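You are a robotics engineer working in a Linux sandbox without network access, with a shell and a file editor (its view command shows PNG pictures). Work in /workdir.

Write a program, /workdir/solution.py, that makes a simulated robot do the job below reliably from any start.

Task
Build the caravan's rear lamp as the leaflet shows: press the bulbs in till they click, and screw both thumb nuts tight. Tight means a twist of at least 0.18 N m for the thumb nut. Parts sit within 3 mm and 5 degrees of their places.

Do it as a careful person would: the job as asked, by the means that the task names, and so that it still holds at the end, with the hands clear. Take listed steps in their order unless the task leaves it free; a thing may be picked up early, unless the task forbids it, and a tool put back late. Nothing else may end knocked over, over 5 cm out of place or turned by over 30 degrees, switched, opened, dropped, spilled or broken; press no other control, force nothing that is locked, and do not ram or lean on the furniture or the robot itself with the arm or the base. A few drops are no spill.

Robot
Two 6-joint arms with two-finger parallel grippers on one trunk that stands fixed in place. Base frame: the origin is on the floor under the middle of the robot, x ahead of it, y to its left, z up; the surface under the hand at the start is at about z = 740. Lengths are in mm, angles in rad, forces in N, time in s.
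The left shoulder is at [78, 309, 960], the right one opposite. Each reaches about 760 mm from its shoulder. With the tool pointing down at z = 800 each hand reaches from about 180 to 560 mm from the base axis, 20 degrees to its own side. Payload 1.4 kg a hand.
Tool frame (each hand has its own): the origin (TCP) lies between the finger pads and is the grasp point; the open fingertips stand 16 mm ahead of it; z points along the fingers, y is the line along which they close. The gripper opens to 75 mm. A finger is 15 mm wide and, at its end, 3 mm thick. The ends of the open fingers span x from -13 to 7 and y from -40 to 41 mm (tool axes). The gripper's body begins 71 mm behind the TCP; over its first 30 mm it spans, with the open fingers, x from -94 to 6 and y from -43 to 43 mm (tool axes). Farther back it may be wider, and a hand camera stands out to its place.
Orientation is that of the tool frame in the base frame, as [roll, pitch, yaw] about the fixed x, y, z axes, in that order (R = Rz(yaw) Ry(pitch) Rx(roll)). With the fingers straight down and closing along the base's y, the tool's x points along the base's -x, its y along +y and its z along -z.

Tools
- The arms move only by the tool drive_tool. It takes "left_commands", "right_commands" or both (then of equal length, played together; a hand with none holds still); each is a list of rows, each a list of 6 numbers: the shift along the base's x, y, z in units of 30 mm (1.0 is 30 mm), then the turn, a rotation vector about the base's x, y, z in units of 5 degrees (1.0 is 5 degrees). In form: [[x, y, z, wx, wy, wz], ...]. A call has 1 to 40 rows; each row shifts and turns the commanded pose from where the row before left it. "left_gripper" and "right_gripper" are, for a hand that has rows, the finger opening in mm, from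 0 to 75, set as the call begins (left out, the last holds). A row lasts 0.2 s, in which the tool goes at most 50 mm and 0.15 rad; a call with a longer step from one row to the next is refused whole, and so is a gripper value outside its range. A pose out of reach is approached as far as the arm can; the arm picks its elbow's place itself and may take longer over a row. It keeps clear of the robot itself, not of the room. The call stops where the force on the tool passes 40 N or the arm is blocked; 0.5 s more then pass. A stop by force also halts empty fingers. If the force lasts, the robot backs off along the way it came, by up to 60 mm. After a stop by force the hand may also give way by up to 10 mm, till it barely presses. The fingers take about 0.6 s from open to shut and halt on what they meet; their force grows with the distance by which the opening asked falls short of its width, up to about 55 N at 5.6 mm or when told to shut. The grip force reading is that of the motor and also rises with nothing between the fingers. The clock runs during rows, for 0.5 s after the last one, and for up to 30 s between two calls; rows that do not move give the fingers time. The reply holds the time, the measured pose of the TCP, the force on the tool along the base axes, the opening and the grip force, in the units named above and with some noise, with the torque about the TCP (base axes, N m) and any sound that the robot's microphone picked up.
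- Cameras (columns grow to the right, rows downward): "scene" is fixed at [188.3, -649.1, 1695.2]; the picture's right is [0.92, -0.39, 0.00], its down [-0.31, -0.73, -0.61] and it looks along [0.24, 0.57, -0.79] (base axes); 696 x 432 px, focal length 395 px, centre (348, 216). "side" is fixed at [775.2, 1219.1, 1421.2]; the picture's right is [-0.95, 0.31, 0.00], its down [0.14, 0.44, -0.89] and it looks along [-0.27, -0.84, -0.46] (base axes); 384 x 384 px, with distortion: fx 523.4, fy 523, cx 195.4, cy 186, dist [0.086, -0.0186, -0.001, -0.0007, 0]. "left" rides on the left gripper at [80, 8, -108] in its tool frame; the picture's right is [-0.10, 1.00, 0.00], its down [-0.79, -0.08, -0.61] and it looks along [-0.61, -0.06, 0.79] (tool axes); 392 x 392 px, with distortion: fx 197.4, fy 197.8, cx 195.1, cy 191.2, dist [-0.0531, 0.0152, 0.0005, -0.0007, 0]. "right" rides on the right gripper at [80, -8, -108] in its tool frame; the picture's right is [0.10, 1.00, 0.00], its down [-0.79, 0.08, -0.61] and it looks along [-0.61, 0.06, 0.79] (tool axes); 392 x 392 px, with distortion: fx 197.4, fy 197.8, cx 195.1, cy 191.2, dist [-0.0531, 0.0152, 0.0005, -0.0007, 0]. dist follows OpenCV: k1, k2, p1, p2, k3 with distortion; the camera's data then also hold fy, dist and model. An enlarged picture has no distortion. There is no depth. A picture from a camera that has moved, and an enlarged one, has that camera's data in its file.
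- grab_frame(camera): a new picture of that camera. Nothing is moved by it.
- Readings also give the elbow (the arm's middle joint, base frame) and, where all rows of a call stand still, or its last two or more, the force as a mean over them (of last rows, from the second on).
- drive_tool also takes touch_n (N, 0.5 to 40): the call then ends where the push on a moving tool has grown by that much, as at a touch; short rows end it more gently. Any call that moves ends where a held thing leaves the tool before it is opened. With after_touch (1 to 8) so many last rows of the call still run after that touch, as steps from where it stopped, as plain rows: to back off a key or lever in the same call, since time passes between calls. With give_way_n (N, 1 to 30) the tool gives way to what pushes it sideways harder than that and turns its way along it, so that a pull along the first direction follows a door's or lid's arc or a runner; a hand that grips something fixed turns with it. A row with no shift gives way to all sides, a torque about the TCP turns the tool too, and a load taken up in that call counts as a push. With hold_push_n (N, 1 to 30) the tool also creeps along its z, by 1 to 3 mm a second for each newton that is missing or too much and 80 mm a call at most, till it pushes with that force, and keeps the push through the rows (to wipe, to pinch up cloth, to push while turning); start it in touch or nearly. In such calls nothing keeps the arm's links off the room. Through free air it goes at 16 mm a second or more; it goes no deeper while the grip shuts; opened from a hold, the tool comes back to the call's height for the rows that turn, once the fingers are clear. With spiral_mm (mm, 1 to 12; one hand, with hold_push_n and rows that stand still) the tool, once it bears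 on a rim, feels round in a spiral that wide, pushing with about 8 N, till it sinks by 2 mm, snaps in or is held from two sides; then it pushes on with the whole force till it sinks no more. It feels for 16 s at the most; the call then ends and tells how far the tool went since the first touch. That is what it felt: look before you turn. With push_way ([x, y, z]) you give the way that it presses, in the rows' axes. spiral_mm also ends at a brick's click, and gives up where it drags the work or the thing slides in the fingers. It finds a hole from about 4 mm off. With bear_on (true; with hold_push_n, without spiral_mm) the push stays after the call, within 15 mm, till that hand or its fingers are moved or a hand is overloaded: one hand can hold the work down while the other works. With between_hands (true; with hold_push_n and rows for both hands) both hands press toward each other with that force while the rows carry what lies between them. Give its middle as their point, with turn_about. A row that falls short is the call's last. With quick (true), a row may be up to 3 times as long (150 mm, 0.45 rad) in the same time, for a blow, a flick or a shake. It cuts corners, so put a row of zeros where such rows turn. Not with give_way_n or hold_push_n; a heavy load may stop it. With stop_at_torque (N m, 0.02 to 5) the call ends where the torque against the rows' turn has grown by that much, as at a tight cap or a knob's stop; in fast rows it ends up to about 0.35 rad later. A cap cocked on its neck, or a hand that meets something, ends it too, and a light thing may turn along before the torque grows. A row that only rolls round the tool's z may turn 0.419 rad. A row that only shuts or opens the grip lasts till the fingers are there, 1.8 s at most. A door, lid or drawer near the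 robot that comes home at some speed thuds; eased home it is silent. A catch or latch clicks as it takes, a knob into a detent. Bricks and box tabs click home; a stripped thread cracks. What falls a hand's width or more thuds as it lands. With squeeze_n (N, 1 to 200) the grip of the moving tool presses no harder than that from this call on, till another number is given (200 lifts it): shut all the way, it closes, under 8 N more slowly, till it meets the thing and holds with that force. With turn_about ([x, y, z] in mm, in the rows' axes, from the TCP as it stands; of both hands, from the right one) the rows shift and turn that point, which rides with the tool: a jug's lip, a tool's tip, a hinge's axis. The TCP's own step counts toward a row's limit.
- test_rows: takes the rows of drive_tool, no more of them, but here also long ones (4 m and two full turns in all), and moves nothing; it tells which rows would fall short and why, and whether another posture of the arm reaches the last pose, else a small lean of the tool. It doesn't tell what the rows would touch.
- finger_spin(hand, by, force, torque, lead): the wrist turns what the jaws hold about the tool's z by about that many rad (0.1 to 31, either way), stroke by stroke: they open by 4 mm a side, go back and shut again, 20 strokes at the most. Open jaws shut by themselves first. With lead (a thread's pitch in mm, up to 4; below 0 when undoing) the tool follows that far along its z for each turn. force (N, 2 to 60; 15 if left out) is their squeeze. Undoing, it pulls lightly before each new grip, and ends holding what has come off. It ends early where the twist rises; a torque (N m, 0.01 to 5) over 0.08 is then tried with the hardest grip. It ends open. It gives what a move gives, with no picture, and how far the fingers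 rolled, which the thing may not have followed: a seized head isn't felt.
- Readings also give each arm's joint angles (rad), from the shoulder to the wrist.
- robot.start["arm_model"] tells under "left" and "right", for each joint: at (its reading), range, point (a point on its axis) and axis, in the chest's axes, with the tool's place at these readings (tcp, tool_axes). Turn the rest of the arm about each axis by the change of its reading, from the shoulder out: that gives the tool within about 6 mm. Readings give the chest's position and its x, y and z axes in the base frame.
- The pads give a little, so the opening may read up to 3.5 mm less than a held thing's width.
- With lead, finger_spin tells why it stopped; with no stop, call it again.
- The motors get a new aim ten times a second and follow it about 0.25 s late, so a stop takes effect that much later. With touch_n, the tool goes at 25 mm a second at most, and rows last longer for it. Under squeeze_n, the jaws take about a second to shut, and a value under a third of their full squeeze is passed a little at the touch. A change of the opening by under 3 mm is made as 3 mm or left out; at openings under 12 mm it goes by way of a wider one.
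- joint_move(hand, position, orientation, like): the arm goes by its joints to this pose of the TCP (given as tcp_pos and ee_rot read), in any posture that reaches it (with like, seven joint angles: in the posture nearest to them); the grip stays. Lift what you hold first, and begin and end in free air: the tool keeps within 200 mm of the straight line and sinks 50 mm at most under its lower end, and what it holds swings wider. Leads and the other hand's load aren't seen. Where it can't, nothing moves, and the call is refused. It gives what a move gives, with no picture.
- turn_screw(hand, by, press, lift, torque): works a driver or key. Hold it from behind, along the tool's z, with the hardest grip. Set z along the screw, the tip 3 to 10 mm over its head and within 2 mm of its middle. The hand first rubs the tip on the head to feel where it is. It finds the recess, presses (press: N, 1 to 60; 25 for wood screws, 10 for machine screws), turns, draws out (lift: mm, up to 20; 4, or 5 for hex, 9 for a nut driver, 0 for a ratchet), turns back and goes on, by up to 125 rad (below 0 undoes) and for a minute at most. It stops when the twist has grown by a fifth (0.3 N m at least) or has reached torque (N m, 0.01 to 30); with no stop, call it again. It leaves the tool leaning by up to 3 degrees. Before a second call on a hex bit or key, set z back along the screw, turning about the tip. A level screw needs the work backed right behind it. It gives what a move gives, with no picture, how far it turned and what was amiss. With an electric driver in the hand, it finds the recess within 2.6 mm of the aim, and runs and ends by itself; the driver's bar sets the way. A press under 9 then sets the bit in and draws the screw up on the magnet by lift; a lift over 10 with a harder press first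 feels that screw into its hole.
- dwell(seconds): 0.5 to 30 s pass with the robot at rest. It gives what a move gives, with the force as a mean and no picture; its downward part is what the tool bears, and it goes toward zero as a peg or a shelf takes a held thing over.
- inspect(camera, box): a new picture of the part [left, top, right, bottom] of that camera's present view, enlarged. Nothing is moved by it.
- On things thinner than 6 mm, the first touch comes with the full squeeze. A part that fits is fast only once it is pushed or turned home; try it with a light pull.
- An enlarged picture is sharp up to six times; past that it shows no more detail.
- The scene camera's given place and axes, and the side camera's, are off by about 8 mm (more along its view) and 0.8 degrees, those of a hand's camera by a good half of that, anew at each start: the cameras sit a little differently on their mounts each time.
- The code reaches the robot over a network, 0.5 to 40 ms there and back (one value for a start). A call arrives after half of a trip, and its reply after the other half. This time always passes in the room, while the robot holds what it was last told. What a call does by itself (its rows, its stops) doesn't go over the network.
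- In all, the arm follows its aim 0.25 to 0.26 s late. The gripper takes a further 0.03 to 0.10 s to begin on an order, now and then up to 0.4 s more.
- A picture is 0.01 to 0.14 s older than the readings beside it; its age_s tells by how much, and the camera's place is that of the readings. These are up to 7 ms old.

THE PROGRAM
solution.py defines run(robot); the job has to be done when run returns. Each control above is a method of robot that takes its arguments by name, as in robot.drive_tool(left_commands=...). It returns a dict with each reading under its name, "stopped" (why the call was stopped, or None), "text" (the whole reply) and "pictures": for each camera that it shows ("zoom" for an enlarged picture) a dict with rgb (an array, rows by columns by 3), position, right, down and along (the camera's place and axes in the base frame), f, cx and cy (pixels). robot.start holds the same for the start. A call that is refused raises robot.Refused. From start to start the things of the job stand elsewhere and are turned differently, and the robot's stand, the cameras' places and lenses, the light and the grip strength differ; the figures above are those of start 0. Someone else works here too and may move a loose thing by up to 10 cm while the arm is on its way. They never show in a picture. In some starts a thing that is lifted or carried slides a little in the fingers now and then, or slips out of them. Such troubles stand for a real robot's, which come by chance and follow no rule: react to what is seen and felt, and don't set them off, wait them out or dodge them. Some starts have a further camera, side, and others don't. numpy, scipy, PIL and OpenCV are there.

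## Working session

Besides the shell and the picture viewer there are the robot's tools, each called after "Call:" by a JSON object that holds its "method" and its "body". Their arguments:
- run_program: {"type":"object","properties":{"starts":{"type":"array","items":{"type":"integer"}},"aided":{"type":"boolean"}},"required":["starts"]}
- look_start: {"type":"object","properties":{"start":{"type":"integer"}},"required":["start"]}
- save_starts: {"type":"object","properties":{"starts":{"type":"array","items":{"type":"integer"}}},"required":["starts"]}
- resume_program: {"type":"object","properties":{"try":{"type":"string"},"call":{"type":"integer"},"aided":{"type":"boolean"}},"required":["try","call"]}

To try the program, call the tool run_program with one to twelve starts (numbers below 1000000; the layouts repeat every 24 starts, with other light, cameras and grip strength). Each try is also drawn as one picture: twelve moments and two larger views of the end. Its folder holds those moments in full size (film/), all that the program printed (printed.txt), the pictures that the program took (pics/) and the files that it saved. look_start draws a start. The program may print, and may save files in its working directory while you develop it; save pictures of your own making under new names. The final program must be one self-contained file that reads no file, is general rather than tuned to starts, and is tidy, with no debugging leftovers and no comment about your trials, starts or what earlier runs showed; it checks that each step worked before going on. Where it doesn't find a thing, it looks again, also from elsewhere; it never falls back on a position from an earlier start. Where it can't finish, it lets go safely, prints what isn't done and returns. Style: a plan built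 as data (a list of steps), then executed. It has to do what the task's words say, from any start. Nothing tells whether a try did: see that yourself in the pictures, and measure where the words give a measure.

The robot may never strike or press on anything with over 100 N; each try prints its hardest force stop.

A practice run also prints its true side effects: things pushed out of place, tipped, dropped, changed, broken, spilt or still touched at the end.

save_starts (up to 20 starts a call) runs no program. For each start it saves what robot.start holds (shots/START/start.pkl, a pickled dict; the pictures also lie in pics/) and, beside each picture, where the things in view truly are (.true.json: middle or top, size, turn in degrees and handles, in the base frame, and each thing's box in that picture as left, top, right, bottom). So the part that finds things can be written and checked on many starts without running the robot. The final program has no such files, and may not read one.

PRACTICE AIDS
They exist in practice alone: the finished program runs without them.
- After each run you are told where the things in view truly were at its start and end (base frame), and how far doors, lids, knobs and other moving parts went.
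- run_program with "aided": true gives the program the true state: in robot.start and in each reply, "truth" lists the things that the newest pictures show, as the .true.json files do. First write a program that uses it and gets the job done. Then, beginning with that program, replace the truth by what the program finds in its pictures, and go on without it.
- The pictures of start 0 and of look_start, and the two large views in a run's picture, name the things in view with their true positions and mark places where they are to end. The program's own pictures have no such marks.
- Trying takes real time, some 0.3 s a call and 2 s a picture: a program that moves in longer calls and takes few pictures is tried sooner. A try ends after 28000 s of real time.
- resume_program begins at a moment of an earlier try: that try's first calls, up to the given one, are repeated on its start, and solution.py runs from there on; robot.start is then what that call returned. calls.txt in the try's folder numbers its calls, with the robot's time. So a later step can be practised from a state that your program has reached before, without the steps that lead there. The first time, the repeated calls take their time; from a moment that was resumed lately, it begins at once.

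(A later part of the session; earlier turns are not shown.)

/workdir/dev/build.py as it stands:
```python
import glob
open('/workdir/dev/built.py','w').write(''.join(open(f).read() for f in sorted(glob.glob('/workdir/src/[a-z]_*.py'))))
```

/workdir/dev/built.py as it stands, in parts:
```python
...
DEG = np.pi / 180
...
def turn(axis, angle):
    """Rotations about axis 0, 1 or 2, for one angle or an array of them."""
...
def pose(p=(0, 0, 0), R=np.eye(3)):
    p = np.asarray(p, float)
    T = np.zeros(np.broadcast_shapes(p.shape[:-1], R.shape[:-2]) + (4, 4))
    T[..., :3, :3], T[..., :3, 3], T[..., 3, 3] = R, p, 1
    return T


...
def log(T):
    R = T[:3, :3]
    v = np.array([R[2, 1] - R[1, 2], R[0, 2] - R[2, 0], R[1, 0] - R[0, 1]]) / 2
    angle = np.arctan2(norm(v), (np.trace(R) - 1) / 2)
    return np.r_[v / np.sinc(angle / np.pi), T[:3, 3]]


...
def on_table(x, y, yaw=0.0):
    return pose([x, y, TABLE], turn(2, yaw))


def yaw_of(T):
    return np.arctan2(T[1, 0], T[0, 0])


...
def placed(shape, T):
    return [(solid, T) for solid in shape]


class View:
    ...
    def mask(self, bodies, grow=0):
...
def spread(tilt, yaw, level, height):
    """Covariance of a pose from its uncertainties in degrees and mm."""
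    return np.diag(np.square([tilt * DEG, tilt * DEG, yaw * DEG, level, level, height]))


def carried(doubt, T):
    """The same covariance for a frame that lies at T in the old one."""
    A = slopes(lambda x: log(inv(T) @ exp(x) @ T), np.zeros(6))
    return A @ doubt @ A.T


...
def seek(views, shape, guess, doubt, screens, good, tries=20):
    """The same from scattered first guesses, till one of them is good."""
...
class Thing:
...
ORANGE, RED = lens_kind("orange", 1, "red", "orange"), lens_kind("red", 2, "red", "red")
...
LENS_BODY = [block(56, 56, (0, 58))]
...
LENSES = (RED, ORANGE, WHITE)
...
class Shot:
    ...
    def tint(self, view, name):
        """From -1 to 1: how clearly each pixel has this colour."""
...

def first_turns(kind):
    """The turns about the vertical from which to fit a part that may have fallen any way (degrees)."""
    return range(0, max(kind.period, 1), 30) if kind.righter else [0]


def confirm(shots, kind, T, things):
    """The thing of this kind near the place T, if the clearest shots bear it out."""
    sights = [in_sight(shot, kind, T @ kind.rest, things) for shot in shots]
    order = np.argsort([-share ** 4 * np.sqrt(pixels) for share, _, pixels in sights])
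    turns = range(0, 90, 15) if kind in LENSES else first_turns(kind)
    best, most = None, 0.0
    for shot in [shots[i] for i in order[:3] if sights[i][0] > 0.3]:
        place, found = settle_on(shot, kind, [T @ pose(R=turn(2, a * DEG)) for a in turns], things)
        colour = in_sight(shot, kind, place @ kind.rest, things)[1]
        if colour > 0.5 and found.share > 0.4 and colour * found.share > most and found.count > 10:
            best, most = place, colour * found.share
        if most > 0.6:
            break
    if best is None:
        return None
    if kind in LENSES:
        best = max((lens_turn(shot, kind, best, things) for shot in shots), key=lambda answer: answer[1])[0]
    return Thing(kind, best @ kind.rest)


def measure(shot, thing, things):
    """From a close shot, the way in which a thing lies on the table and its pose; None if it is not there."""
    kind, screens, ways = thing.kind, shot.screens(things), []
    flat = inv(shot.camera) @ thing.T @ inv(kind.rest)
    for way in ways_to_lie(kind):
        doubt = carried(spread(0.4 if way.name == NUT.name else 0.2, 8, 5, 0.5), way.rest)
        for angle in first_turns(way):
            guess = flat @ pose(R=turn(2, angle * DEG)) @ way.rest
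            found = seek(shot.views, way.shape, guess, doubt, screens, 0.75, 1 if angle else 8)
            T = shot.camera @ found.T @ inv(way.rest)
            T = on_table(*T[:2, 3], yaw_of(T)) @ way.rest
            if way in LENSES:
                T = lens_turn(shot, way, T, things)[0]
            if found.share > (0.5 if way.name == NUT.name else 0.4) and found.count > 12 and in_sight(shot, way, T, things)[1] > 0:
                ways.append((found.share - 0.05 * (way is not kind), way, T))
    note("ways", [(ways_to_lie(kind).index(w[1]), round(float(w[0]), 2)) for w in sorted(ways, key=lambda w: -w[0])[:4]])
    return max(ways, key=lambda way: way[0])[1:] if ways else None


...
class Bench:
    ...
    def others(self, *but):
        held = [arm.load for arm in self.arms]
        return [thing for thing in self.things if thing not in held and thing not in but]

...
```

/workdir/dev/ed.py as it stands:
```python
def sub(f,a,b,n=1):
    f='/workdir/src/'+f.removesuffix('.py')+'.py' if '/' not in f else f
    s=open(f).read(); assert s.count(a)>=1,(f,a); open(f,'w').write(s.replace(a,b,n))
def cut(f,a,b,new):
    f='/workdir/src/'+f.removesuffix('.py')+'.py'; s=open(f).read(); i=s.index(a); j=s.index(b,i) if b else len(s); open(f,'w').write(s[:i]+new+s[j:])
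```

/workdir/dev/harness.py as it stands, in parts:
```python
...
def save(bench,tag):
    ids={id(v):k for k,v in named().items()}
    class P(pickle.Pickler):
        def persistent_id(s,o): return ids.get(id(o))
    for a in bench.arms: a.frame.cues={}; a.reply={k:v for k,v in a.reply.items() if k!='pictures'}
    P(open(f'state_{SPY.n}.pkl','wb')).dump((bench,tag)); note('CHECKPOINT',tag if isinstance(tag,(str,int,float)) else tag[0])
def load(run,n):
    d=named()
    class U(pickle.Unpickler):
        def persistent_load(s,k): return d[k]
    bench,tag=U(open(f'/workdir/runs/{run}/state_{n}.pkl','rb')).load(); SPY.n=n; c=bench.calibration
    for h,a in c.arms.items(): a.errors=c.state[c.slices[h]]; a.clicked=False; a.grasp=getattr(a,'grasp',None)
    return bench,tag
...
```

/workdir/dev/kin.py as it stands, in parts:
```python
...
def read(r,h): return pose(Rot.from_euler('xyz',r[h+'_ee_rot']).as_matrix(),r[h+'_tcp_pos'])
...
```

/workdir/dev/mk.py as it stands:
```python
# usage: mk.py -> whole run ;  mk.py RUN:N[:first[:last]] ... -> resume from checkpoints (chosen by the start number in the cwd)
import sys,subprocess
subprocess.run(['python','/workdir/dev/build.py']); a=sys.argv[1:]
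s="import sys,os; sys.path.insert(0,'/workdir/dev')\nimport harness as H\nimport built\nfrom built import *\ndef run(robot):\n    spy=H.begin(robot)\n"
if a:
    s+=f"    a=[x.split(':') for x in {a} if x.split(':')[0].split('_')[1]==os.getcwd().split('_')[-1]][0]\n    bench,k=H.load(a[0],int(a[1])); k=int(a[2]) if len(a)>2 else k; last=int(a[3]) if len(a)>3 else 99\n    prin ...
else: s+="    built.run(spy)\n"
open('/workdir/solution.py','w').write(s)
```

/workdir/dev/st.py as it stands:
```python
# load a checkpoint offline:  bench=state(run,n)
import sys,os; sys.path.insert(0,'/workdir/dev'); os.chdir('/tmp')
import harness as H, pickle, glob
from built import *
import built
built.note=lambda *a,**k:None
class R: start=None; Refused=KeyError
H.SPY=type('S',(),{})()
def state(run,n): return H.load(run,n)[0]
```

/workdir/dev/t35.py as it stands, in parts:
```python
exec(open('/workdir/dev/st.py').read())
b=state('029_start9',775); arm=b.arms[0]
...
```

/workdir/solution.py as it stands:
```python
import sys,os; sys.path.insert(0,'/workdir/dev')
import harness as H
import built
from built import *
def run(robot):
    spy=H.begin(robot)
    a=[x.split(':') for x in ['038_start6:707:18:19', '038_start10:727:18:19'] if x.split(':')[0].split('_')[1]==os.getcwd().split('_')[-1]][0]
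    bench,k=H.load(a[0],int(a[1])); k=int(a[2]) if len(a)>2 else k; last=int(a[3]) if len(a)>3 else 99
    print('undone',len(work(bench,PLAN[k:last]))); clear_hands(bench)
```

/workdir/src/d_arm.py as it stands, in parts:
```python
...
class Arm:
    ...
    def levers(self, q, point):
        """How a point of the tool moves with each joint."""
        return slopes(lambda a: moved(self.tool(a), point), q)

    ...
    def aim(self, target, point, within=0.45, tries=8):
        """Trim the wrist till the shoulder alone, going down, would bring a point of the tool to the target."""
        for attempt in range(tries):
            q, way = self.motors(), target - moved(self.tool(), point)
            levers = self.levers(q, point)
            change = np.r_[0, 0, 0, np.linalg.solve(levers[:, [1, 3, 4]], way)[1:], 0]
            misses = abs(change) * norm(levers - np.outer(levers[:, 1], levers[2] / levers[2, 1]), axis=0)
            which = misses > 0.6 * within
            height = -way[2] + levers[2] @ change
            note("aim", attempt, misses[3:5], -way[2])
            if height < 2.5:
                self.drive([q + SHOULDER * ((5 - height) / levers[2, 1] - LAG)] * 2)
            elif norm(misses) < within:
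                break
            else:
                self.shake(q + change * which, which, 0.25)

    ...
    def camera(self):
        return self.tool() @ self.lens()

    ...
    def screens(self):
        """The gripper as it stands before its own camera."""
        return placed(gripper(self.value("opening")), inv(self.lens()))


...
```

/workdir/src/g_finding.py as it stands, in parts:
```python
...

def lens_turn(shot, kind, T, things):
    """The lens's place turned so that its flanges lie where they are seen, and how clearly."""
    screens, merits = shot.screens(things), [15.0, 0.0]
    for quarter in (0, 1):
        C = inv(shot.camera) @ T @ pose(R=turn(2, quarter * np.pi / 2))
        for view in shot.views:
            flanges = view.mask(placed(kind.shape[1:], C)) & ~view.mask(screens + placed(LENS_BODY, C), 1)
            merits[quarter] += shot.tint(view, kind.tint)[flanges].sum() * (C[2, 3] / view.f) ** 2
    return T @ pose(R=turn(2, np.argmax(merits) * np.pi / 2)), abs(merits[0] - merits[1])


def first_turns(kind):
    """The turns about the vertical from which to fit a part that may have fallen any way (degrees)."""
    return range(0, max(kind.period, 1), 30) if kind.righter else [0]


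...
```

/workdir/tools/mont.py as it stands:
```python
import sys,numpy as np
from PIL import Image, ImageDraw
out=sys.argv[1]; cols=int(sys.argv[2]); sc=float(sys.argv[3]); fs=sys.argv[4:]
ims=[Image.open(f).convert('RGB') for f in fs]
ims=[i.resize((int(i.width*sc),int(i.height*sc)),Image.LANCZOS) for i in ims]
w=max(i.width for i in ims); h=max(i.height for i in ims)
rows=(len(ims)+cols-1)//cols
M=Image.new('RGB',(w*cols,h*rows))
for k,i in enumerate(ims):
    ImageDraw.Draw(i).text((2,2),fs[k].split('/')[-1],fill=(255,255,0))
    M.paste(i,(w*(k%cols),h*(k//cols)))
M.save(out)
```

```bash
cd /workdir; for r in 039_start6 040_start10; do tools/sh $r 0 9999 "settle|travel|ways|survey|lamp|look" 110; done
```

```text
#707 0s move frame [663.3  70.5 740. ] 1.60 right False 73 38.00 38.00
#716 1139s reached [1.4 0.9 1.6]
#717 1140s gripped 55.20 54.80 [ 1.1 -0.3  0.3]
#720 1143s load frame 0.91 252 [ 0.2 -0.2 -0.3] [-0.3 -0.  -0.3] 0.87 0.68
#722 1150s load frame 0.76 253 [ 0.1 -0.   0. ] [-0.1  0.   0.1] 0.76 0.83
#724 1154s set down [-0.   1.  -0.7]
#728 1158s move frame [308.3 -23.9 740. ] 2.25 left True 75 0.00 0.00
#737 1175s aim 0 [0.1 0.4] 8.13
#738 1178s SLIP OVER 0 [-0.7  0.4  7.8]
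#742 1182s aim 0 [0.  1.6] 6.74
#743 1184s aim 1 [0.2 1. ] 7.15
#744 1187s aim 2 [0.5 0.2] 7.07
#745 1189s aim 3 [0.2 0.3] 6.98
#746 1191s SLIP OVER 1 [ 0.5 -1.4  2.4]
#747 1192s gripped 71.00 55.20 [-0.2  0.  -0.1]
#750 1194s load frame 0.98 230 [ 0.5  0.  -0.1] [ 0.  -0.1 -0.8] 0.73 0.98
#753 1200s load frame 0.83 229 [ 0.3 -0.  -0. ] [ 0.1  0.1 -0. ] 0.83 0.91
#758 1204s aim 0 [2.5 0.8] 3.54
#759 1207s aim 1 [0.1 0.6] 1.84
#760 1208s aim 2 [0.4 1. ] 2.15
#761 1209s aim 3 [0.3 0.8] 2.15
#762 1210s aim 4 [0.3 0.9] 2.25
#763 1210s aim 5 [0.3 0.9] 2.25
#764 1211s aim 6 [0.3 1.1] 2.34
#765 1214s aim 7 [0.6 0.9] 2.95
#767 1218s INSERT 0 [-1.9  0.4 -7.5] 54 [-3.2, 1.9, -0.1] [ 2.9 20.6 -4.5  3.3 14.1 -4.2]
#768 1218s load frame 0.98 106 [-0.1  0.3  0.1] [ 0.   0.2 -0. ] 0.90 0.98
#773 1223s aim 0 [1.3 1.1] 4.22
#774 1225s aim 1 [0.4 0.3] 2.92
#775 1228s aim 2 [0.1 0.1] 3.14
#777 1232s INSERT 0 [-1.  -0.2  0.4] 26 [3.0, -1.9, 5.3] [ 2.6 35.6  6.4 -4.4 10.7  2. ]
#783 1237s placed frame 0.77 13 [-0.   0.8  0.8]
#786 1240s placed frame 0.96 113 [ 0.3 -0.   2.8]
#786 1240s CHECKPOINT 19
#727 0s move frame [682.5 -54.3 740. ] 2.07 right False 73 34.00 34.00
#734 1134s reached [-0.7  0.3 -0.4]
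#735 1136s gripped 55.00 56.00 [-0.   0.1 -0.1]
#738 1138s load frame 0.93 256 [ 0.2 -0.1 -0.2] [-0.5 -0.1 -0.2] 0.83 0.95
#740 1143s load frame 0.87 257 [ 0. -0.  0.] [ 0.  0. -0.] 0.86 0.88
#742 1148s set down [ 0.7 -0.3  0.6]
#746 1152s move frame [ 543.8 -322.5  740. ] 2.04 right True 75 16.00 16.00
#754 1164s aim 0 [0.2 0.2] 7.42
#755 1167s SLIP OVER 0 [ 1.  -0.2  1.6]
#756 1168s gripped 71.00 56.00 [-0.  -0.1  0.3]
#759 1170s load frame 0.96 222 [-0.5  0.   0.1] [-0.  -0.1 -0.9] 0.81 0.96
#762 1176s load frame 0.86 224 [-0.1  0.  -0. ] [ 0.3 -0.  -0.2] 0.86 0.93
#767 1181s aim 0 [0.6 0.5] 1.66
#768 1182s aim 1 [0.7 0.3] 1.50
#769 1183s aim 2 [0.8 0.3] 1.71
#770 1184s aim 3 [0.8 0.3] 1.71
#771 1185s aim 4 [0.7 0.3] 1.81
#772 1186s aim 5 [0.7 0.3] 1.81
#773 1187s aim 6 [0.7 0.3] 1.91
#774 1188s aim 7 [0.8 0.2] 1.91
#776 1191s INSERT 0 [-1.5 -1.1 -7.7] 54 [2.6, 0.9, 0.9] [-1.  21.9 -2.3 16.2 -4.8 -4.8]
#777 1191s load frame 0.98 98 [ 0.2  0.2 -0.2] [ 0.  -0.2 -0.1] 0.78 0.99
#782 1195s aim 0 [1.  0.1] 2.63
#783 1198s aim 1 [0.1 0.2] 2.93
#785 1202s INSERT 0 [ 0.1 -0.   0.6] 26 [5.5, 2.2, 4.0] [-2.6 17.4 20.5 -5.3 -8.1  1.9]
#791 1207s placed frame 0.93 56 [-0.2  1.9  4.1]
#794 1215s placed frame 0.87 198 [-0.2  1.4  1.3]
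#794 1215s CHECKPOINT 19
```

```bash
cd /workdir && cat > /tmp/e4.py <<'EOF'
from ed import *
sub('d_arm','((5 - height) / levers[2, 1] - LAG)] * 2)','((5 - height) / levers[2, 1] - LAG * (1 + attempt / 3))] * 2)')
EOF
PYTHONPATH=dev python /tmp/e4.py && python dev/mk.py
```

```text
(no output)
```

Call:
{"method": "run_program", "body": {"starts": [24,25,26,27,33,35]}}

```text
start 24: the program ran to its end; ended at 2107 s after 1207 calls; force stops 0; side effects: none; picture: runs/041_start24/film.png
truly, at the start (base frame, mm): lamp reflector middle [647.0, 442.0, 751.0], turned -9.0 degrees; orange lens middle [373.0, -143.0, 769.0], turned -35.0 degrees; lamp reflector middle [539.0, 493.0, 751.0], turned -49.0 degrees; red lens middle [347.0, 253.0, 769.0], turned 174.0 degrees; lamp reflector middle [432.0, -240.0, 751.0], turned 173.0 degrees; white lens middle [459.0, 268.0, 769.0], turned 157.0 degrees; lamp reflector middle [569.0, -275.0, 751.0], turned -87.0 degrees; red lens middle [660.0, -311.0, 769.0], turned -58.0 degrees; lens frame middle [669.0, -37.0, 746.0], turned -94.0 degrees; light bulb middle [655.0, -400.0, 751.0], turned -30.0 degrees; light bulb middle [547.0, -526.0, 751.0], turned -63.0 degrees; light bulb middle [492.0, -278.0, 751.0], turned -134.0 degrees; light bulb middle [379.0, -306.0, 751.0], turned -179.0 degrees; thumb nut middle [582.0, 305.0, 748.0], turned -55.0 degrees; thumb nut middle [687.0, 301.0, 748.0], turned 67.0 degrees; bulb holder middle [540.0, -405.0, 748.0], turned -90.0 degrees
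truly, at the end (base frame, mm): lamp reflector middle [495.0, 32.0, 776.0], turned -128.0 degrees; orange lens middle [495.0, 93.0, 789.0], turned -90.0 degrees; lamp reflector middle [494.0, 93.0, 776.0], turned -54.0 degrees; red lens middle [495.0, 31.0, 789.0], turned 90.0 degrees; lamp reflector middle [494.0, -31.0, 776.0], turned -100.0 degrees; white lens middle [495.0, -31.0, 789.0], turned 90.0 degrees; lamp reflector middle [494.0, -93.0, 776.0], turned 102.0 degrees; red lens middle [495.0, -93.0, 789.0], turned 90.0 degrees; lens frame middle [494.0, 1.0, 770.0], turned -90.0 degrees; light bulb middle [495.0, -93.0, 788.0], turned -92.0 degrees; light bulb middle [495.0, 93.0, 788.0], turned -166.0 degrees; thumb nut middle [495.0, 160.0, 784.0], turned -50.0 degrees; thumb nut middle [495.0, -160.0, 784.0], turned -26.0 degrees; bulb holder middle [540.0, -405.0, 748.0], turned -90.0 degrees
orange lens over bulb 1: the orange lens is not where it was
The lamp is built.

start 25: the program ran to its end; ended at 1868 s after 1054 calls; force stops 0; side effects: none; picture: runs/041_start25/film.png
truly, at the start (base frame, mm): lamp reflector middle [673.0, 331.0, 751.0], turned 49.0 degrees; orange lens middle [394.0, 60.0, 769.0], turned -69.0 degrees; lamp reflector middle [440.0, 567.0, 751.0], turned 98.0 degrees; red lens middle [649.0, 449.0, 769.0], turned 105.0 degrees; lamp reflector middle [683.0, -3.0, 751.0], turned -8.0 degrees; white lens middle [517.0, 445.0, 769.0], turned 7.0 degrees; lamp reflector middle [291.0, 30.0, 751.0], turned -52.0 degrees; red lens middle [301.0, -263.0, 769.0], turned -1.0 degrees; lens frame middle [587.0, 100.0, 746.0], turned 90.0 degrees; light bulb middle [717.0, -248.0, 751.0], turned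 77.0 degrees; light bulb middle [454.0, -221.0, 751.0], turned -117.0 degrees; light bulb middle [528.0, -126.0, 751.0], turned -64.0 degrees; light bulb middle [410.0, -145.0, 751.0], turned -89.0 degrees; thumb nut middle [361.0, 232.0, 748.0], turned -62.0 degrees; thumb nut middle [388.0, 462.0, 748.0], turned -11.0 degrees; bulb holder middle [540.0, -305.0, 748.0], turned -90.0 degrees
truly, at the end (base frame, mm): lamp reflector middle [494.0, 131.0, 776.0], turned -12.0 degrees; orange lens middle [495.0, 193.0, 789.0], turned -90.0 degrees; lamp reflector middle [494.0, 193.0, 776.0], turned -90.0 degrees; red lens middle [495.0, 8.0, 789.0], turned 90.0 degrees; lamp reflector middle [494.0, 8.0, 776.0], turned 60.0 degrees; white lens middle [495.0, 69.0, 789.0], turned -90.0 degrees; lamp reflector middle [494.0, 69.0, 776.0], turned -5.0 degrees; red lens middle [495.0, 131.0, 789.0], turned 0.0 degrees; lens frame middle [494.0, 101.0, 770.0], turned 90.0 degrees; light bulb middle [495.0, 7.0, 788.0], turned -164.0 degrees; light bulb middle [495.0, 69.0, 788.0], turned -164.0 degrees; light bulb middle [495.0, 193.0, 788.0], turned 154.0 degrees; light bulb middle [495.0, 131.0, 788.0], turned 153.0 degrees; thumb nut middle [495.0, -60.0, 784.0], turned -42.0 degrees; thumb nut middle [495.0, 260.0, 784.0], turned -119.0 degrees; bulb holder middle [540.0, -305.0, 748.0], turned -90.0 degrees
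The lamp is built.

start 26: the program ran to its end; ended at 1670 s after 971 calls; force stops 0; side effects: none; picture: runs/041_start26/film.png
truly, at the start (base frame, mm): lamp reflector middle [335.0, 557.0, 751.0], turned -45.0 degrees; orange lens middle [713.0, -235.0, 769.0], turned 173.0 degrees; lamp reflector middle [599.0, 497.0, 751.0], turned 156.0 degrees; red lens middle [473.0, 419.0, 769.0], turned -88.0 degrees; lamp reflector middle [650.0, -83.0, 751.0], turned 157.0 degrees; white lens middle [309.0, 354.0, 769.0], turned 154.0 degrees; lamp reflector middle [337.0, -303.0, 751.0], turned -170.0 degrees; red lens middle [341.0, 71.0, 769.0], turned -135.0 degrees; lens frame middle [659.0, 256.0, 746.0], turned -95.0 degrees; light bulb middle [557.0, -383.0, 751.0], turned 170.0 degrees; light bulb middle [559.0, -72.0, 751.0], turned -69.0 degrees; light bulb middle [634.0, 1.0, 751.0], turned -25.0 degrees; light bulb middle [457.0, -77.0, 751.0], turned -165.0 degrees; thumb nut middle [403.0, 526.0, 748.0], turned -140.0 degrees; thumb nut middle [502.0, 520.0, 748.0], turned 65.0 degrees; bulb holder middle [540.0, -255.0, 748.0], turned -90.0 degrees
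truly, at the end (base frame, mm): lamp reflector middle [494.0, 243.0, 776.0], turned 47.0 degrees; orange lens middle [495.0, 243.0, 789.0], turned -90.0 degrees; lamp reflector middle [494.0, 181.0, 776.0], turned 52.0 degrees; red lens middle [495.0, 181.0, 789.0], turned 90.0 degrees; lamp reflector middle [494.0, 119.0, 776.0], turned 138.0 degrees; white lens middle [495.0, 119.0, 789.0], turned 90.0 degrees; lamp reflector middle [494.0, 57.0, 776.0], turned -124.0 degrees; red lens middle [495.0, 57.0, 789.0], turned 90.0 degrees; lens frame middle [495.0, 149.0, 770.0], turned -90.0 degrees; light bulb middle [495.0, 57.0, 788.0], turned -143.0 degrees; light bulb middle [495.0, 119.0, 788.0], turned -108.0 degrees; light bulb middle [495.0, 243.0, 788.0], turned -157.0 degrees; light bulb middle [495.0, 181.0, 788.0], turned 180.0 degrees; thumb nut middle [495.0, 310.0, 784.0], turned 113.0 degrees; thumb nut middle [495.0, -10.0, 784.0], turned -26.0 degrees; bulb holder middle [540.0, -255.0, 748.0], turned -90.0 degrees
The lamp is built.

start 27: the program ran to its end; ended at 1801 s after 1068 calls; force stops 0; side effects: none; picture: runs/041_start27/film.png
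truly, at the start (base frame, mm): lamp reflector middle [538.0, 312.0, 751.0], turned 69.0 degrees; orange lens middle [451.0, -300.0, 769.0], turned 107.0 degrees; lamp reflector middle [262.0, 260.0, 751.0], turned 43.0 degrees; red lens middle [715.0, 260.0, 769.0], turned -4.0 degrees; lamp reflector middle [616.0, -261.0, 751.0], turned 29.0 degrees; white lens middle [491.0, 217.0, 769.0], turned -99.0 degrees; lamp reflector middle [596.0, -372.0, 751.0], turned 83.0 degrees; red lens middle [352.0, -455.0, 769.0], turned 53.0 degrees; lens frame middle [621.0, -20.0, 746.0], turned 83.0 degrees; light bulb middle [347.0, -97.0, 751.0], turned 146.0 degrees; light bulb middle [337.0, -282.0, 751.0], turned 107.0 degrees; light bulb middle [681.0, -440.0, 751.0], turned 10.0 degrees; light bulb middle [545.0, -304.0, 751.0], turned -87.0 degrees; thumb nut middle [748.0, 370.0, 748.0], turned 125.0 degrees; thumb nut middle [572.0, 374.0, 748.0], turned -13.0 degrees; bulb holder middle [540.0, -455.0, 748.0], turned -90.0 degrees
truly, at the end (base frame, mm): lamp reflector middle [495.0, 42.0, 776.0], turned -16.0 degrees; orange lens middle [495.0, 43.0, 789.0], turned -90.0 degrees; lamp reflector middle [494.0, -19.0, 776.0], turned 52.0 degrees; red lens middle [495.0, -19.0, 789.0], turned -90.0 degrees; lamp reflector middle [495.0, -80.0, 776.0], turned 115.0 degrees; white lens middle [495.0, -81.0, 789.0], turned -90.0 degrees; lamp reflector middle [494.0, -143.0, 776.0], turned 81.0 degrees; red lens middle [495.0, -143.0, 789.0], turned 90.0 degrees; lens frame middle [495.0, -51.0, 770.0], turned -90.0 degrees; light bulb middle [495.0, 43.0, 788.0], turned 176.0 degrees; light bulb middle [495.0, -19.0, 788.0], turned 179.0 degrees; light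 bulb middle [495.0, -143.0, 788.0], turned -179.0 degrees; thumb nut middle [495.0, 110.0, 784.0], turned 11.0 degrees; thumb nut middle [495.0, -210.0, 784.0], turned 113.0 degrees; bulb holder middle [540.0, -455.0, 748.0], turned -90.0 degrees
thumb nut 2 on its stud: the thumb nut is not where it was
The lamp is built.

start 33: the program ran to its end; ended at 1938 s after 1124 calls; force stops 0; side effects: none; picture: runs/041_start33/film.png
truly, at the start (base frame, mm): lamp reflector middle [624.0, 455.0, 751.0], turned 50.0 degrees; orange lens middle [407.0, -455.0, 769.0], turned -109.0 degrees; lamp reflector middle [351.0, 230.0, 751.0], turned -147.0 degrees; red lens middle [420.0, 421.0, 769.0], turned 147.0 degrees; lamp reflector middle [388.0, 10.0, 751.0], turned 175.0 degrees; white lens middle [684.0, 319.0, 769.0], turned 164.0 degrees; lamp reflector middle [314.0, -105.0, 751.0], turned -83.0 degrees; red lens middle [529.0, -323.0, 769.0], turned 167.0 degrees; lens frame middle [625.0, 61.0, 746.0], turned -89.0 degrees; light bulb middle [639.0, -231.0, 751.0], turned -77.0 degrees; light bulb middle [783.0, -395.0, 751.0], turned -59.0 degrees; light bulb middle [457.0, -254.0, 751.0], turned -69.0 degrees; light bulb middle [351.0, -174.0, 751.0], turned -146.0 degrees; thumb nut middle [375.0, 127.0, 748.0], turned 54.0 degrees; thumb nut middle [698.0, 417.0, 748.0], turned 62.0 degrees
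truly, at the end (base frame, mm): lamp reflector middle [495.0, 92.0, 776.0], turned 46.0 degrees; orange lens middle [495.0, 93.0, 789.0], turned 90.0 degrees; lamp reflector middle [494.0, 31.0, 776.0], turned 120.0 degrees; red lens middle [495.0, 31.0, 789.0], turned 90.0 degrees; lamp reflector middle [494.0, -31.0, 776.0], turned -90.0 degrees; white lens middle [495.0, -31.0, 789.0], turned 90.0 degrees; lamp reflector middle [495.0, -93.0, 776.0], turned -10.0 degrees; red lens middle [495.0, -93.0, 789.0], turned -90.0 degrees; lens frame middle [496.0, -1.0, 770.0], turned -90.0 degrees; light bulb middle [495.0, -31.0, 788.0], turned -174.0 degrees; light bulb middle [495.0, -93.0, 788.0], turned -172.0 degrees; light bulb middle [495.0, 31.0, 788.0], turned 145.0 degrees; light bulb middle [495.0, 93.0, 788.0], turned 174.0 degrees; thumb nut middle [495.0, -160.0, 784.0], turned -22.0 degrees; thumb nut middle [495.0, 160.0, 784.0], turned -57.0 degrees; bulb holder middle [540.0, -405.0, 748.0], turned -90.0 degrees
reflector 1 over its socket: the reflector is not where it was
The lamp is built.

start 35: the program ran to its end; ended at 1915 s after 1108 calls; force stops 0; side effects: none; picture: runs/041_start35/film.png
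truly, at the start (base frame, mm): lamp reflector middle [344.0, 43.0, 751.0], turned -34.0 degrees; orange lens middle [284.0, -373.0, 769.0], turned -163.0 degrees; lamp reflector middle [568.0, 288.0, 751.0], turned 76.0 degrees; red lens middle [532.0, 488.0, 769.0], turned 154.0 degrees; lamp reflector middle [403.0, -429.0, 751.0], turned -171.0 degrees; white lens middle [371.0, 292.0, 769.0], turned -30.0 degrees; lamp reflector middle [732.0, -311.0, 751.0], turned 27.0 degrees; red lens middle [534.0, -331.0, 769.0], turned 27.0 degrees; lens frame middle [639.0, 48.0, 746.0], turned -89.0 degrees; light bulb middle [732.0, -473.0, 751.0], turned 147.0 degrees; light bulb middle [434.0, -319.0, 751.0], turned -140.0 degrees; light bulb middle [566.0, -552.0, 751.0], turned -55.0 degrees; light bulb middle [630.0, -385.0, 751.0], turned -37.0 degrees; thumb nut middle [407.0, 156.0, 748.0], turned 159.0 degrees; thumb nut middle [535.0, 383.0, 748.0], turned 89.0 degrees; bulb holder middle [540.0, -455.0, 748.0], turned -90.0 degrees
truly, at the end (base frame, mm): lamp reflector middle [494.0, -18.0, 776.0], turned 60.0 degrees; orange lens middle [495.0, 43.0, 789.0], turned 90.0 degrees; lamp reflector middle [495.0, 42.0, 776.0], turned -10.0 degrees; red lens middle [495.0, -19.0, 789.0], turned 90.0 degrees; lamp reflector middle [494.0, -143.0, 776.0], turned -78.0 degrees; white lens middle [495.0, -81.0, 789.0], turned -90.0 degrees; lamp reflector middle [494.0, -81.0, 776.0], turned 169.0 degrees; red lens middle [495.0, -143.0, 789.0], turned 90.0 degrees; lens frame middle [495.0, -51.0, 770.0], turned -90.0 degrees; light bulb middle [495.0, -143.0, 788.0], turned 180.0 degrees; light bulb middle [495.0, 43.0, 788.0], turned -155.0 degrees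; light bulb middle [495.0, -81.0, 788.0], turned 169.0 degrees; light bulb middle [495.0, -19.0, 788.0], turned 149.0 degrees; thumb nut middle [495.0, -210.0, 784.0], turned -166.0 degrees; thumb nut middle [495.0, 110.0, 784.0], turned -93.0 degrees; bulb holder middle [540.0, -455.0, 748.0], turned -90.0 degrees
red lens over bulb 2: the red lens is not where it was
The lamp is built.
```

```bash
cd /workdir; a=$(grep -m1 "CHECKPOINT 15" runs/041_start25/log.txt | cut -d' ' -f1 | tr -d '#'); b=$(grep -m1 "CHECKPOINT 16" runs/041_start25/log.txt | cut -d' ' -f1 | tr -d '#'); tools/sh 041_start25 $a $b "settle|travel|aim|survey|lamp" 120; python tools/mont.py /tmp/m.png 4 1.0 $(ls runs/041_start25/o/*.png | awk -F/ -v a=$a -v b=$b '{n=substr($4,1,4)+0} n>a && n<=b' | grep -v lamp| head -8)
```

```text
#639 1007s placed orange lens 0.95 161 [ 0.5  0.  -0.7]
#639 1007s CHECKPOINT 15
#639 1007s move red lens [ 294.5 -267.5  740. ] 2.15 left True 75 36.00 36.00
#642 1014s ways [(0, 0.48)]
#642 1014s look red lens (0, array([1.5, 1.2, 0. ]))
#646 1021s reached [-0.9  0.2  0.7]
#647 1023s gripped 55.50 21.50 [-0.2 -0.  -0.1]
#650 1025s load red lens 0.73 162 [-0.4  0.5 -0. ] [-2.2 -0.5 -0.2] 0.16 0.58
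#653 1031s load red lens 0.68 163 [0.6 0.  0. ] [-0.3 -0.3  0.4] 0.66 0.75
#664 1050s INSERT 0 [ 0.2  0.8 -0.8] 27 [-0.8, 0.0, 3.9] [ -2.2  26.7  18.2  -1.2 -12.   -6.5]
#670 1056s placed red lens 0.96 70 [-0.3 -0.5  0.4]
#670 1056s CHECKPOINT 16
#670 1056s move white lens [534.6 431.4 740. ] 2.48 left True 75 12.00 12.00
```

View /tmp/m.png

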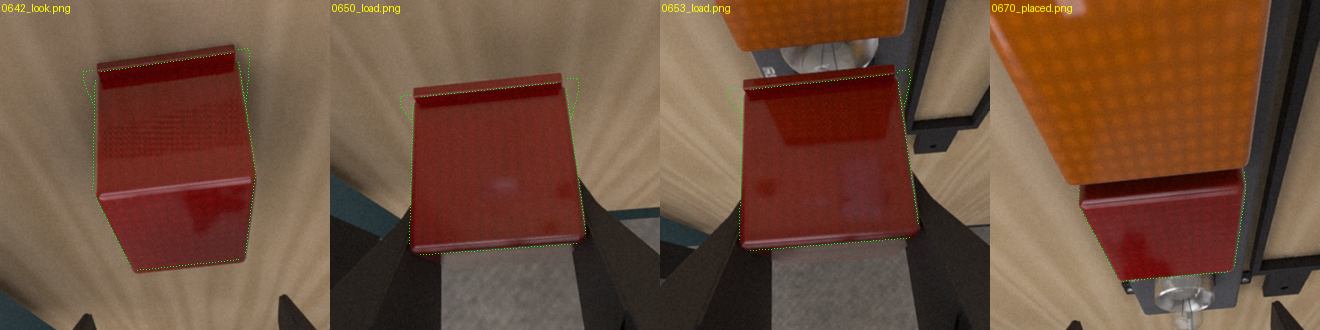

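```bash
cd /workdir && cat > /tmp/t42.py <<'EOF'
exec(open('/workdir/dev/st.py').read())
from PIL import Image
name,(shot,w,T)=pickle.load(open('/workdir/runs/041_start25/o/0642_look.pkl','rb'))
kind=RED; view=shot.views[0]
t=shot.tint(view,'red'); print(shot.wood)
found=measure(shot,Thing(kind,T),[]); T=found[1]
ims=[view.rgb, np.repeat(((t+1)*127).astype(np.uint8)[...,None],3,2)]
for q in (0,1):
    C=inv(shot.camera)@T@pose(R=turn(2,q*np.pi/2))
    fl=view.mask(placed(kind.shape[1:],C))&~view.mask(shot.screens([])+placed(LENS_BODY,C),1)
    print(q,fl.sum(),t[fl].mean(),t[fl].sum()*(C[2,3]/view.f)**2)
    im=view.rgb.copy(); im[fl]=(0,255,0); ims.append(im)
Image.fromarray(np.hstack([cv2.resize(i,(330,330)) for i in ims])).save('/tmp/m.png')
EOF
python /tmp/t42.py
```

```text
[139. 118.  96.]
0 2066 0.8758415 279.2792871436509
1 568 -1.0 -87.66600775395864
```

View /tmp/m.png

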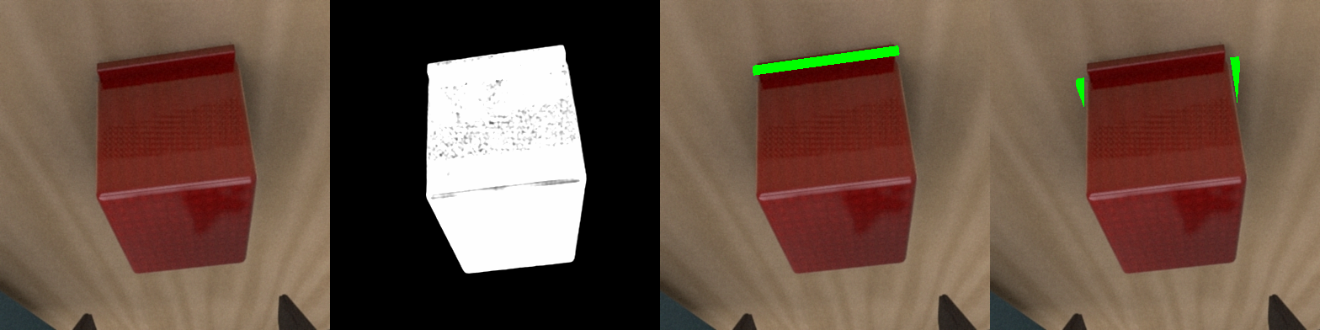

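```bash
cd /workdir && cat > /tmp/t42.py <<'EOF'
exec(open('/workdir/dev/st.py').read())
from PIL import Image
name,(shot,w,T0)=pickle.load(open('/workdir/runs/041_start25/o/0642_look.pkl','rb'))
b=state('041_start25',639); th=min(b.things,key=lambda t:norm(t.T-T0)); others=b.others(th)
kind=RED; view=shot.views[0]
t=shot.tint(view,'red')
print('before',np.degrees(yaw_of(T0)))
for k in range(3):
    found=measure(shot,Thing(kind,T0),others); T=found[1]; print(np.degrees(yaw_of(T)),T[:3,3])
for o in others:
    m=view.mask(shot.screens([o])).mean()
    if m>view.mask(shot.gripper).mean(): print(o.kind.name,m)
print(shot.camera[:3,3])
EOF
python /tmp/t42.py; sed -n 55,92p src/b_vision.py
```

```text
before 87.60308032090886
177.63897576708283 [ 296.  -269.3  740. ]
87.90058739108056 [ 295.9 -266.3  740. ]
87.89544858184239 [ 295.9 -266.3  740. ]
robot's stand 0.051052946688879636
[ 308.5 -148.   880.9]
        rgb = np.asarray(picture["rgb"])
        width = round(rgb.shape[1] * min(1, finest / picture["f"]))
        scale = width / rgb.shape[1]
        self.rgb = cv2.resize(rgb, (width, round(rgb.shape[0] * scale)), interpolation=cv2.INTER_AREA)
        self.f, self.centre = picture["f"] * scale, np.array([picture["cx"], picture["cy"]]) * scale
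        self.size = np.array(self.rgb.shape[1::-1])
        self.cues = {}

    def pixels(self, X):
        return X[..., :2] / X[..., 2:] * self.f + self.centre

    def cue(self, name):
        if name not in self.cues:
            r, g, b = cv2.split(cv2.GaussianBlur(self.rgb.astype(np.float32), (0, 0), 0.7))
            self.cues[name] = CUES[name](r, g, b)
        return self.cues[name]

    def corners(self, solid, T):
        """The body's corners in the camera's frame, cut off just before the lens."""
        C = moved(T, solid.showing(T))
        near = C[:, 2] < 15
        if not near.any():
            return C
        a, b = C[near][:, None], C[~near][None]
        return np.vstack([C[~near], (a + (b - a) * (15 - a[..., 2:]) / (b - a)[..., 2:]).reshape(-1, 3)])

    def outline(self, solid, T, step):
        """Points on the body's outline (camera frame) and their outward normals in the picture."""
        C = self.corners(solid, T)
        if len(C) == 0:
            return np.zeros((0, 3)), np.zeros((0, 2))
        P = self.pixels(C)
        a = cv2.convexHull(P.astype(np.float32), returnPoints=False)[:, 0]
        b = np.roll(a, -1)
        length = norm(P[b] - P[a], axis=1)
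        run = np.r_[0, np.cumsum(length)]
        t = np.arange(step / 2, run[-1], step)
        k = np.searchsorted(run, t) - 1
```

```bash
cd /workdir && cat > /tmp/t43.py <<'EOF'
exec(open('/workdir/dev/st.py').read())
K={k.name:k for k in LENSES}
def flanges(shot,kind,T):
    C=inv(shot.camera)@T; tot=0
    for view in shot.views:
        fl=view.mask(placed(kind.shape[1:],C))&~view.mask(shot.screens([])+placed(LENS_BODY,C),1)
        tot+=shot.tint(view,kind.tint)[fl].sum()*(C[2,3]/view.f)**2
    return tot
import sys
for f in sorted(glob.glob('/workdir/runs/0[34][81]_*/o/*_look.pkl')):
    name,(shot,w,T0)=pickle.load(open(f,'rb'))
    if name not in K: continue
    kind=K[name]; out=[]
    for a in (0,90):
        guess=inv(shot.camera)@T0@pose(R=turn(2,a*DEG))
        found=seek(shot.views,kind.shape,guess,spread(.2,8,5,.5),shot.screens([]),0.75,8)
        T=shot.camera@found.T; T=on_table(*T[:2,3],yaw_of(T))
        out+=[found.share,flanges(shot,kind,T),flanges(shot,kind,shot.camera@found.T)]
    print(f.split('/')[3][4:],f[-13:-9],name[:3],'%.2f %4.0f %4.0f | %.2f %4.0f %4.0f'%tuple(out),'' if out[0]>out[3]+.1 and out[2]>out[5]+30 else '<<')
EOF
python /tmp/t43.py
```

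```text
start10 0559 ora 0.82  -13  -11 | 0.64 -258 -261 
start10 0595 red 0.85  -33  -34 | 0.58 -271 -276 
start10 0622 whi 0.78   50   61 | 0.60  -23  -34 
start10 0644 whi 0.84   49   49 | 0.52 -202 -200 
start10 0703 red 0.77  -23  -36 | 0.58 -249 -246 
start31 0844 ora 0.74  114  123 | 0.67  -69  -69 <<
start31 0865 ora 0.76   -5   -4 | 0.53 -251 -254 
start31 0901 red 0.89   25   27 | 0.57 -271 -275 
start31 0933 whi 0.73   29   30 | 0.43 -248 -248 
start31 0965 red 0.52 -162 -159 | 0.73  267  267 <<
start31 0968 red 0.66  211  208 | 0.64  -94  -94 <<
start31 0988 red 0.86    2    3 | 0.64 -242 -244 
start6 0555 ora 0.87   10   14 | 0.84    0    0 <<
start6 0591 red 0.86   -8   -8 | 0.65 -255 -256 
start6 0625 whi 0.79    9   11 | 0.50 -255 -254 
start6 0657 red 0.76    5    6 | 0.50 -274 -270 
start8 0530 ora 0.75  -10   -8 | 0.43 -279 -279 
start8 0564 red 0.85   17   18 | 0.59 -268 -269 
start8 0594 whi 0.86   41   41 | 0.53 -165 -167 
start8 0630 red 0.86   14   16 | 0.57 -261 -256 
start24 0607 ora 0.00  -67  -67 | 0.12  114  114 <<
start24 0660 ora 0.83  -14  -12 | 0.56 -248 -252 
start24 0691 red 0.85    3    4 | 0.58 -281 -275 
start24 0725 whi 0.85   50   50 | 0.52 -216 -213 
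start24 0757 red 0.78  129  158 | 0.64  -93  -94 
start24 0777 red 0.85   -5   -4 | 0.64 -258 -259 
start25 0605 ora 0.78  -11  -11 | 0.59 -243 -247 
start25 0642 red 0.73  -88  -87 | 0.64  284  284 <<
start25 0673 whi 0.89   18   18 | 0.55 -233 -231 
start25 0703 red 0.82  142  102 | 0.73  -78  -78 <<
start25 0724 red 0.86   12   13 | 0.57 -324 -328 
start26 0535 ora 0.79   -4   -5 | 0.50 -280 -280 
start26 0555 ora 0.88  -11  -12 | 0.65 -250 -250 
start26 0592 red 0.86   -3   -3 | 0.64 -243 -246 
start26 0623 whi 0.89   11   11 | 0.55 -108 -108 
start26 0650 red 0.88   -6   -7 | 0.56 -271 -274 
start27 0517 ora 0.86    8    8 | 0.54 -270 -271 
start27 0520 ora 0.87   12   13 | 0.55 -279 -279 
start27 0558 red 0.94   96  101 | 0.58 -262 -259 
start27 0561 red 0.91   61   66 | 0.53 -263 -264 
start27 0595 whi 0.65   23   23 | 0.37  200  213 <<
start27 0598 whi 0.65   34   33 | 0.36  220  217 <<
start27 0630 red 0.80    1    2 | 0.65 -250 -250 
start27 0633 red 0.83   -2   -3 | 0.65 -247 -248 
start33 0679 ora 0.88    7    5 | 0.56 -289 -286 
start33 0721 red 0.88   12   13 | 0.58 -252 -251 
start33 0757 whi 0.84   72   73 | 0.49 -174 -177 
start33 0779 whi 0.70   11   10 | 0.47 -160 -159 
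start33 0811 red 0.86   -4   -3 | 0.65 -248 -254 
start35 0588 ora 0.81  147  139 | 0.76  -34  -36 <<
start35 0609 ora 0.86    5    4 | 0.57 -323 -322 
start35 0643 red 0.17   71   71 | 0.20  269  273 <<
start35 0696 red 0.90   40   44 | 0.58 -282 -286 
start35 0730 whi 0.86    1    4 | 0.64 -236 -234 
start35 0749 whi 0.76   15   15 | 0.46 -239 -236 
start35 0776 red 0.86   -7   -6 | 0.57 -262 -260 
```

```bash
cd /workdir && python tools/mont.py /tmp/m.png 4 0.9 runs/038_start6/o/0555_look.png runs/041_start27/o/0595_look.png runs/041_start35/o/0643_look.png runs/041_start24/o/0607_look.png; cat > /tmp/t44.py <<'EOF'
exec(open('/workdir/dev/st.py').read())
K={k.name:k for k in LENSES}
for d in sorted(glob.glob('/workdir/runs/0[34][81]_*')):
  L=open(d+'/log.txt').read().split('\n'); fresh=False; o=[]
  for l in L:
    if 'gripped' in l: fresh=True
    if ' load ' in l and fresh:
        fresh=False
        if 'lens' not in l: continue
        n=int(l.split()[0][1:]); name,(view,guess,T,hold,tool,screens)=pickle.load(open(f'{d}/o/{n:04d}_load.pkl','rb'))
        kind=K[name]; doubt=carried(np.diag(np.square([0.7 * DEG, 2 * DEG, 0.7 * DEG, 1, 0.5, 1])),hold)
        s=[seek([view],kind.shape,guess@pose(R=turn(2,a*DEG)),doubt,screens,0.7,5).share for a in (0,90)]
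        o.append('%s %.2f|%.2f'%(name[0],*s))
  print(d[-7:],*o)
EOF
python /tmp/t44.py
```

```text
start11
start10 o 0.84|0.40 r 0.90|0.56 w 0.52|0.32 w 0.71|0.35 r 0.76|0.37
start31 o 0.64|0.56 o 0.85|0.49 r 0.79|0.54 w 0.48|0.32 r 0.77|0.76 r 0.87|0.52
_start6 o 0.89|0.48 r 0.87|0.49 w 0.49|0.27 r 0.71|0.53
_start8 o 0.76|0.47 r 0.84|0.41 w 0.73|0.40 r 0.92|0.55
start24 o 0.81|0.46 r 0.86|0.53 w 0.57|0.40 r 0.74|0.45 r 0.89|0.51
start25 o 0.82|0.45 r 0.73|0.64 w 0.79|0.43 r 0.79|0.83 r 0.87|0.36
start26 o 0.89|0.50 o 0.80|0.42 r 0.84|0.41 w 0.67|0.35 r 0.72|0.50
start27 o 0.88|0.10 r 0.90|0.24 w 0.52|0.40 r 0.88|0.49
start33 o 0.90|0.53 r 0.92|0.55 w 0.76|0.37 w 0.71|0.38 r 0.90|0.50
start35 o 0.76|0.63 o 0.84|0.44 r 0.79|0.56 w 0.78|0.45 w 0.70|0.42 r 0.88|0.50
```

View /tmp/m.png

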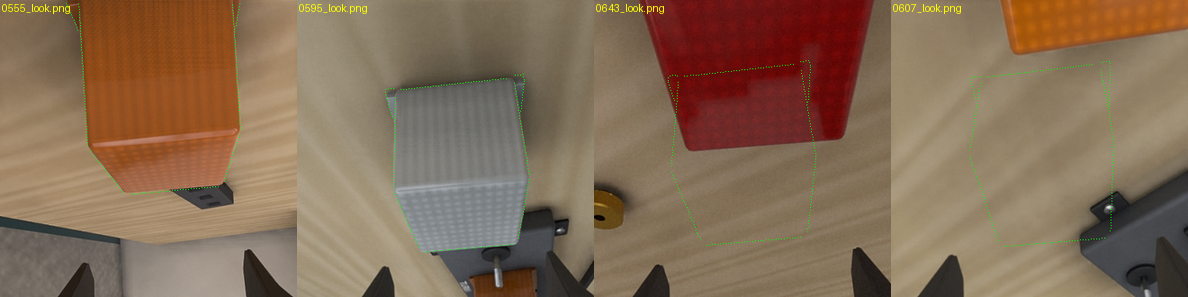

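```bash
cd /workdir && cat > /tmp/e5.py <<'EOF'
from ed import *
cut('g_finding','def lens_turn(','def first_turns(','''def flanges_seen(shot, kind, C, things):
    """How much of the lens's colour (mm², less any other colour) shows where its flanges would stand out at C."""
    screens = shot.screens(things) + placed(LENS_BODY, C)
    return sum(shot.tint(view, kind.tint)[view.mask(placed(kind.shape[1:], C)) & ~view.mask(screens, 1)].sum() * (C[2, 3] / view.f) ** 2
               for view in shot.views)


def lens_turn(shot, kind, T, doubt, things):
    """A lens near T fitted with its flanges either way: the better pose, and by how much it is better."""
    merits, poses = [], []
    for start in inv(shot.camera) @ T @ pose(R=turn(2, np.array([0, np.pi / 2]))):
        found = seek(shot.views, kind.shape, start, doubt, shot.screens(things), 0.75, 8)
        merits.append(found.share + flanges_seen(shot, kind, found.T, things) / 1000 - 0.05 * len(merits))
        poses.append(shot.camera @ found.T)
    return poses[np.argmax(merits)], abs(merits[0] - merits[1])


''')
EOF
cp src/g_finding.py /tmp/g_old.py; PYTHONPATH=dev python /tmp/e5.py; python dev/build.py; cat > /tmp/t44.py <<'EOF'
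exec(open('/workdir/dev/st.py').read())
K={k.name:k for k in LENSES}
for d in sorted(glob.glob('/workdir/runs/0[34][81]_*')):
  L=open(d+'/log.txt').read().split('\n'); fresh=False; o=[]
  for l in L:
    if ' look ' in l: last=int(l.split()[0][1:])
    if 'gripped' in l: fresh=True
    if ' load ' in l and fresh:
        fresh=False
        if 'lens' not in l: continue
        n=int(l.split()[0][1:]); name,(view,guess,T,hold,tool,screens)=pickle.load(open(f'{d}/o/{n:04d}_load.pkl','rb'))
        shot=pickle.load(open(f'{d}/o/{last:04d}_look.pkl','rb'))[1][0]
        shot.views=[view]; shot.camera=np.eye(4); shot.gripper=screens[:len(shot.gripper)]
        kind=K[name]; doubt=carried(np.diag(np.square([0.7 * DEG, 2 * DEG, 0.7 * DEG, 1, 0.5, 1])),hold)
        P,m=lens_turn(shot,kind,T,doubt,[])
        o.append('%s %.2f'%(name[0],m*(1 if norm(log(inv(T)@P)[:3])<0.7 else -1)))
  print(d[-7:],*o)
EOF
python /tmp/t44.py
```

```text
start11
start10 o 0.63 r 0.24 w 0.13 w 0.69 r 0.64
start31 o 0.30 o 0.66 r 0.14 w 0.12 r 0.24 r 0.62
_start6 o 0.55 r 0.68 w 0.54 r 0.02
_start8 o 0.21 r 0.67 w 0.66 r 0.67
start24 o 0.66 r 0.65 w 0.05 r 0.21 r 0.65
start25 o 0.64 r -0.11 w 0.68 r 0.24 r 0.20
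start26 o 0.81 o 0.62 r 0.51 w 0.17 r 0.68
start27 o 0.65 r 0.24 w -0.01 r 0.61
start33 o 0.66 r 0.67 w 0.67 w 0.65 r 0.68
start35 o 0.33 o 0.21 r 0.56 w 0.65 w 0.58 r 0.65
```

```bash
cd /workdir && cat > /tmp/e6.py <<'EOF'
from ed import *
cut('g_finding','def lens_turn(','def confirm(','''def first_turns(kind):
    """The turns about the vertical from which to fit a part whose turn is in doubt (degrees)."""
    return range(0, max(kind.period, 1), 30) if kind.righter else (0, 90) if kind in LENSES else (0,)


''')
sub('g_finding','''        best = max((lens_turn(shot, kind, best, things) for shot in shots), key=lambda answer: answer[1])[0]
''','''        both = best @ pose(R=turn(2, np.array(first_turns(kind)) * DEG))
        seen = [[flanges_seen(shot, kind, inv(shot.camera) @ T, things) for T in both] for shot in shots]
        best = both[np.argmax(max(seen, key=np.ptp))]
''')
sub('g_finding','''0.75, 1 if angle else 8)''','''0.75, 1 if angle and way.righter else 8)''')
sub('g_finding','''            if way in LENSES:
                T = lens_turn(shot, way, T, things)[0]
''','''            merit = found.share - 0.05 * (way is not kind)
            if way in LENSES:
                merit += flanges_seen(shot, way, found.T, things) / 1000 - 0.05 * (angle > 0)
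''')
sub('g_finding','ways.append((found.share - 0.05 * (way is not kind), way, T))','ways.append((merit, way, T))')
EOF
PYTHONPATH=dev python /tmp/e6.py; python dev/build.py; cat > /tmp/t43.py <<'EOF'
exec(open('/workdir/dev/st.py').read())
K={k.name:k for k in LENSES}
for f in sorted(glob.glob('/workdir/runs/0[34][81]_*/o/*_look.pkl')):
    name,(shot,w,T0)=pickle.load(open(f,'rb'))
    if name not in K: continue
    out=[]
    for a in (0,90,0,90):
        r=measure(shot,Thing(K[name],T0@pose(R=turn(2,a*DEG))),[])
        out.append(r and round(abs(np.sin(yaw_of(r[1])-yaw_of(T0)))))
    if out!=[0]*4: print(f.split('/')[3][4:],f[-13:-9],name[:3],out)
EOF
python /tmp/t43.py
```

```text
start31 0965 red [1, 1, 1, 1]
start6 0555 ora [0, 1, 0, 1]
start24 0607 ora [None, None, None, None]
start25 0642 red [1, 1, 1, 1]
start35 0643 red [None, None, None, None]
```

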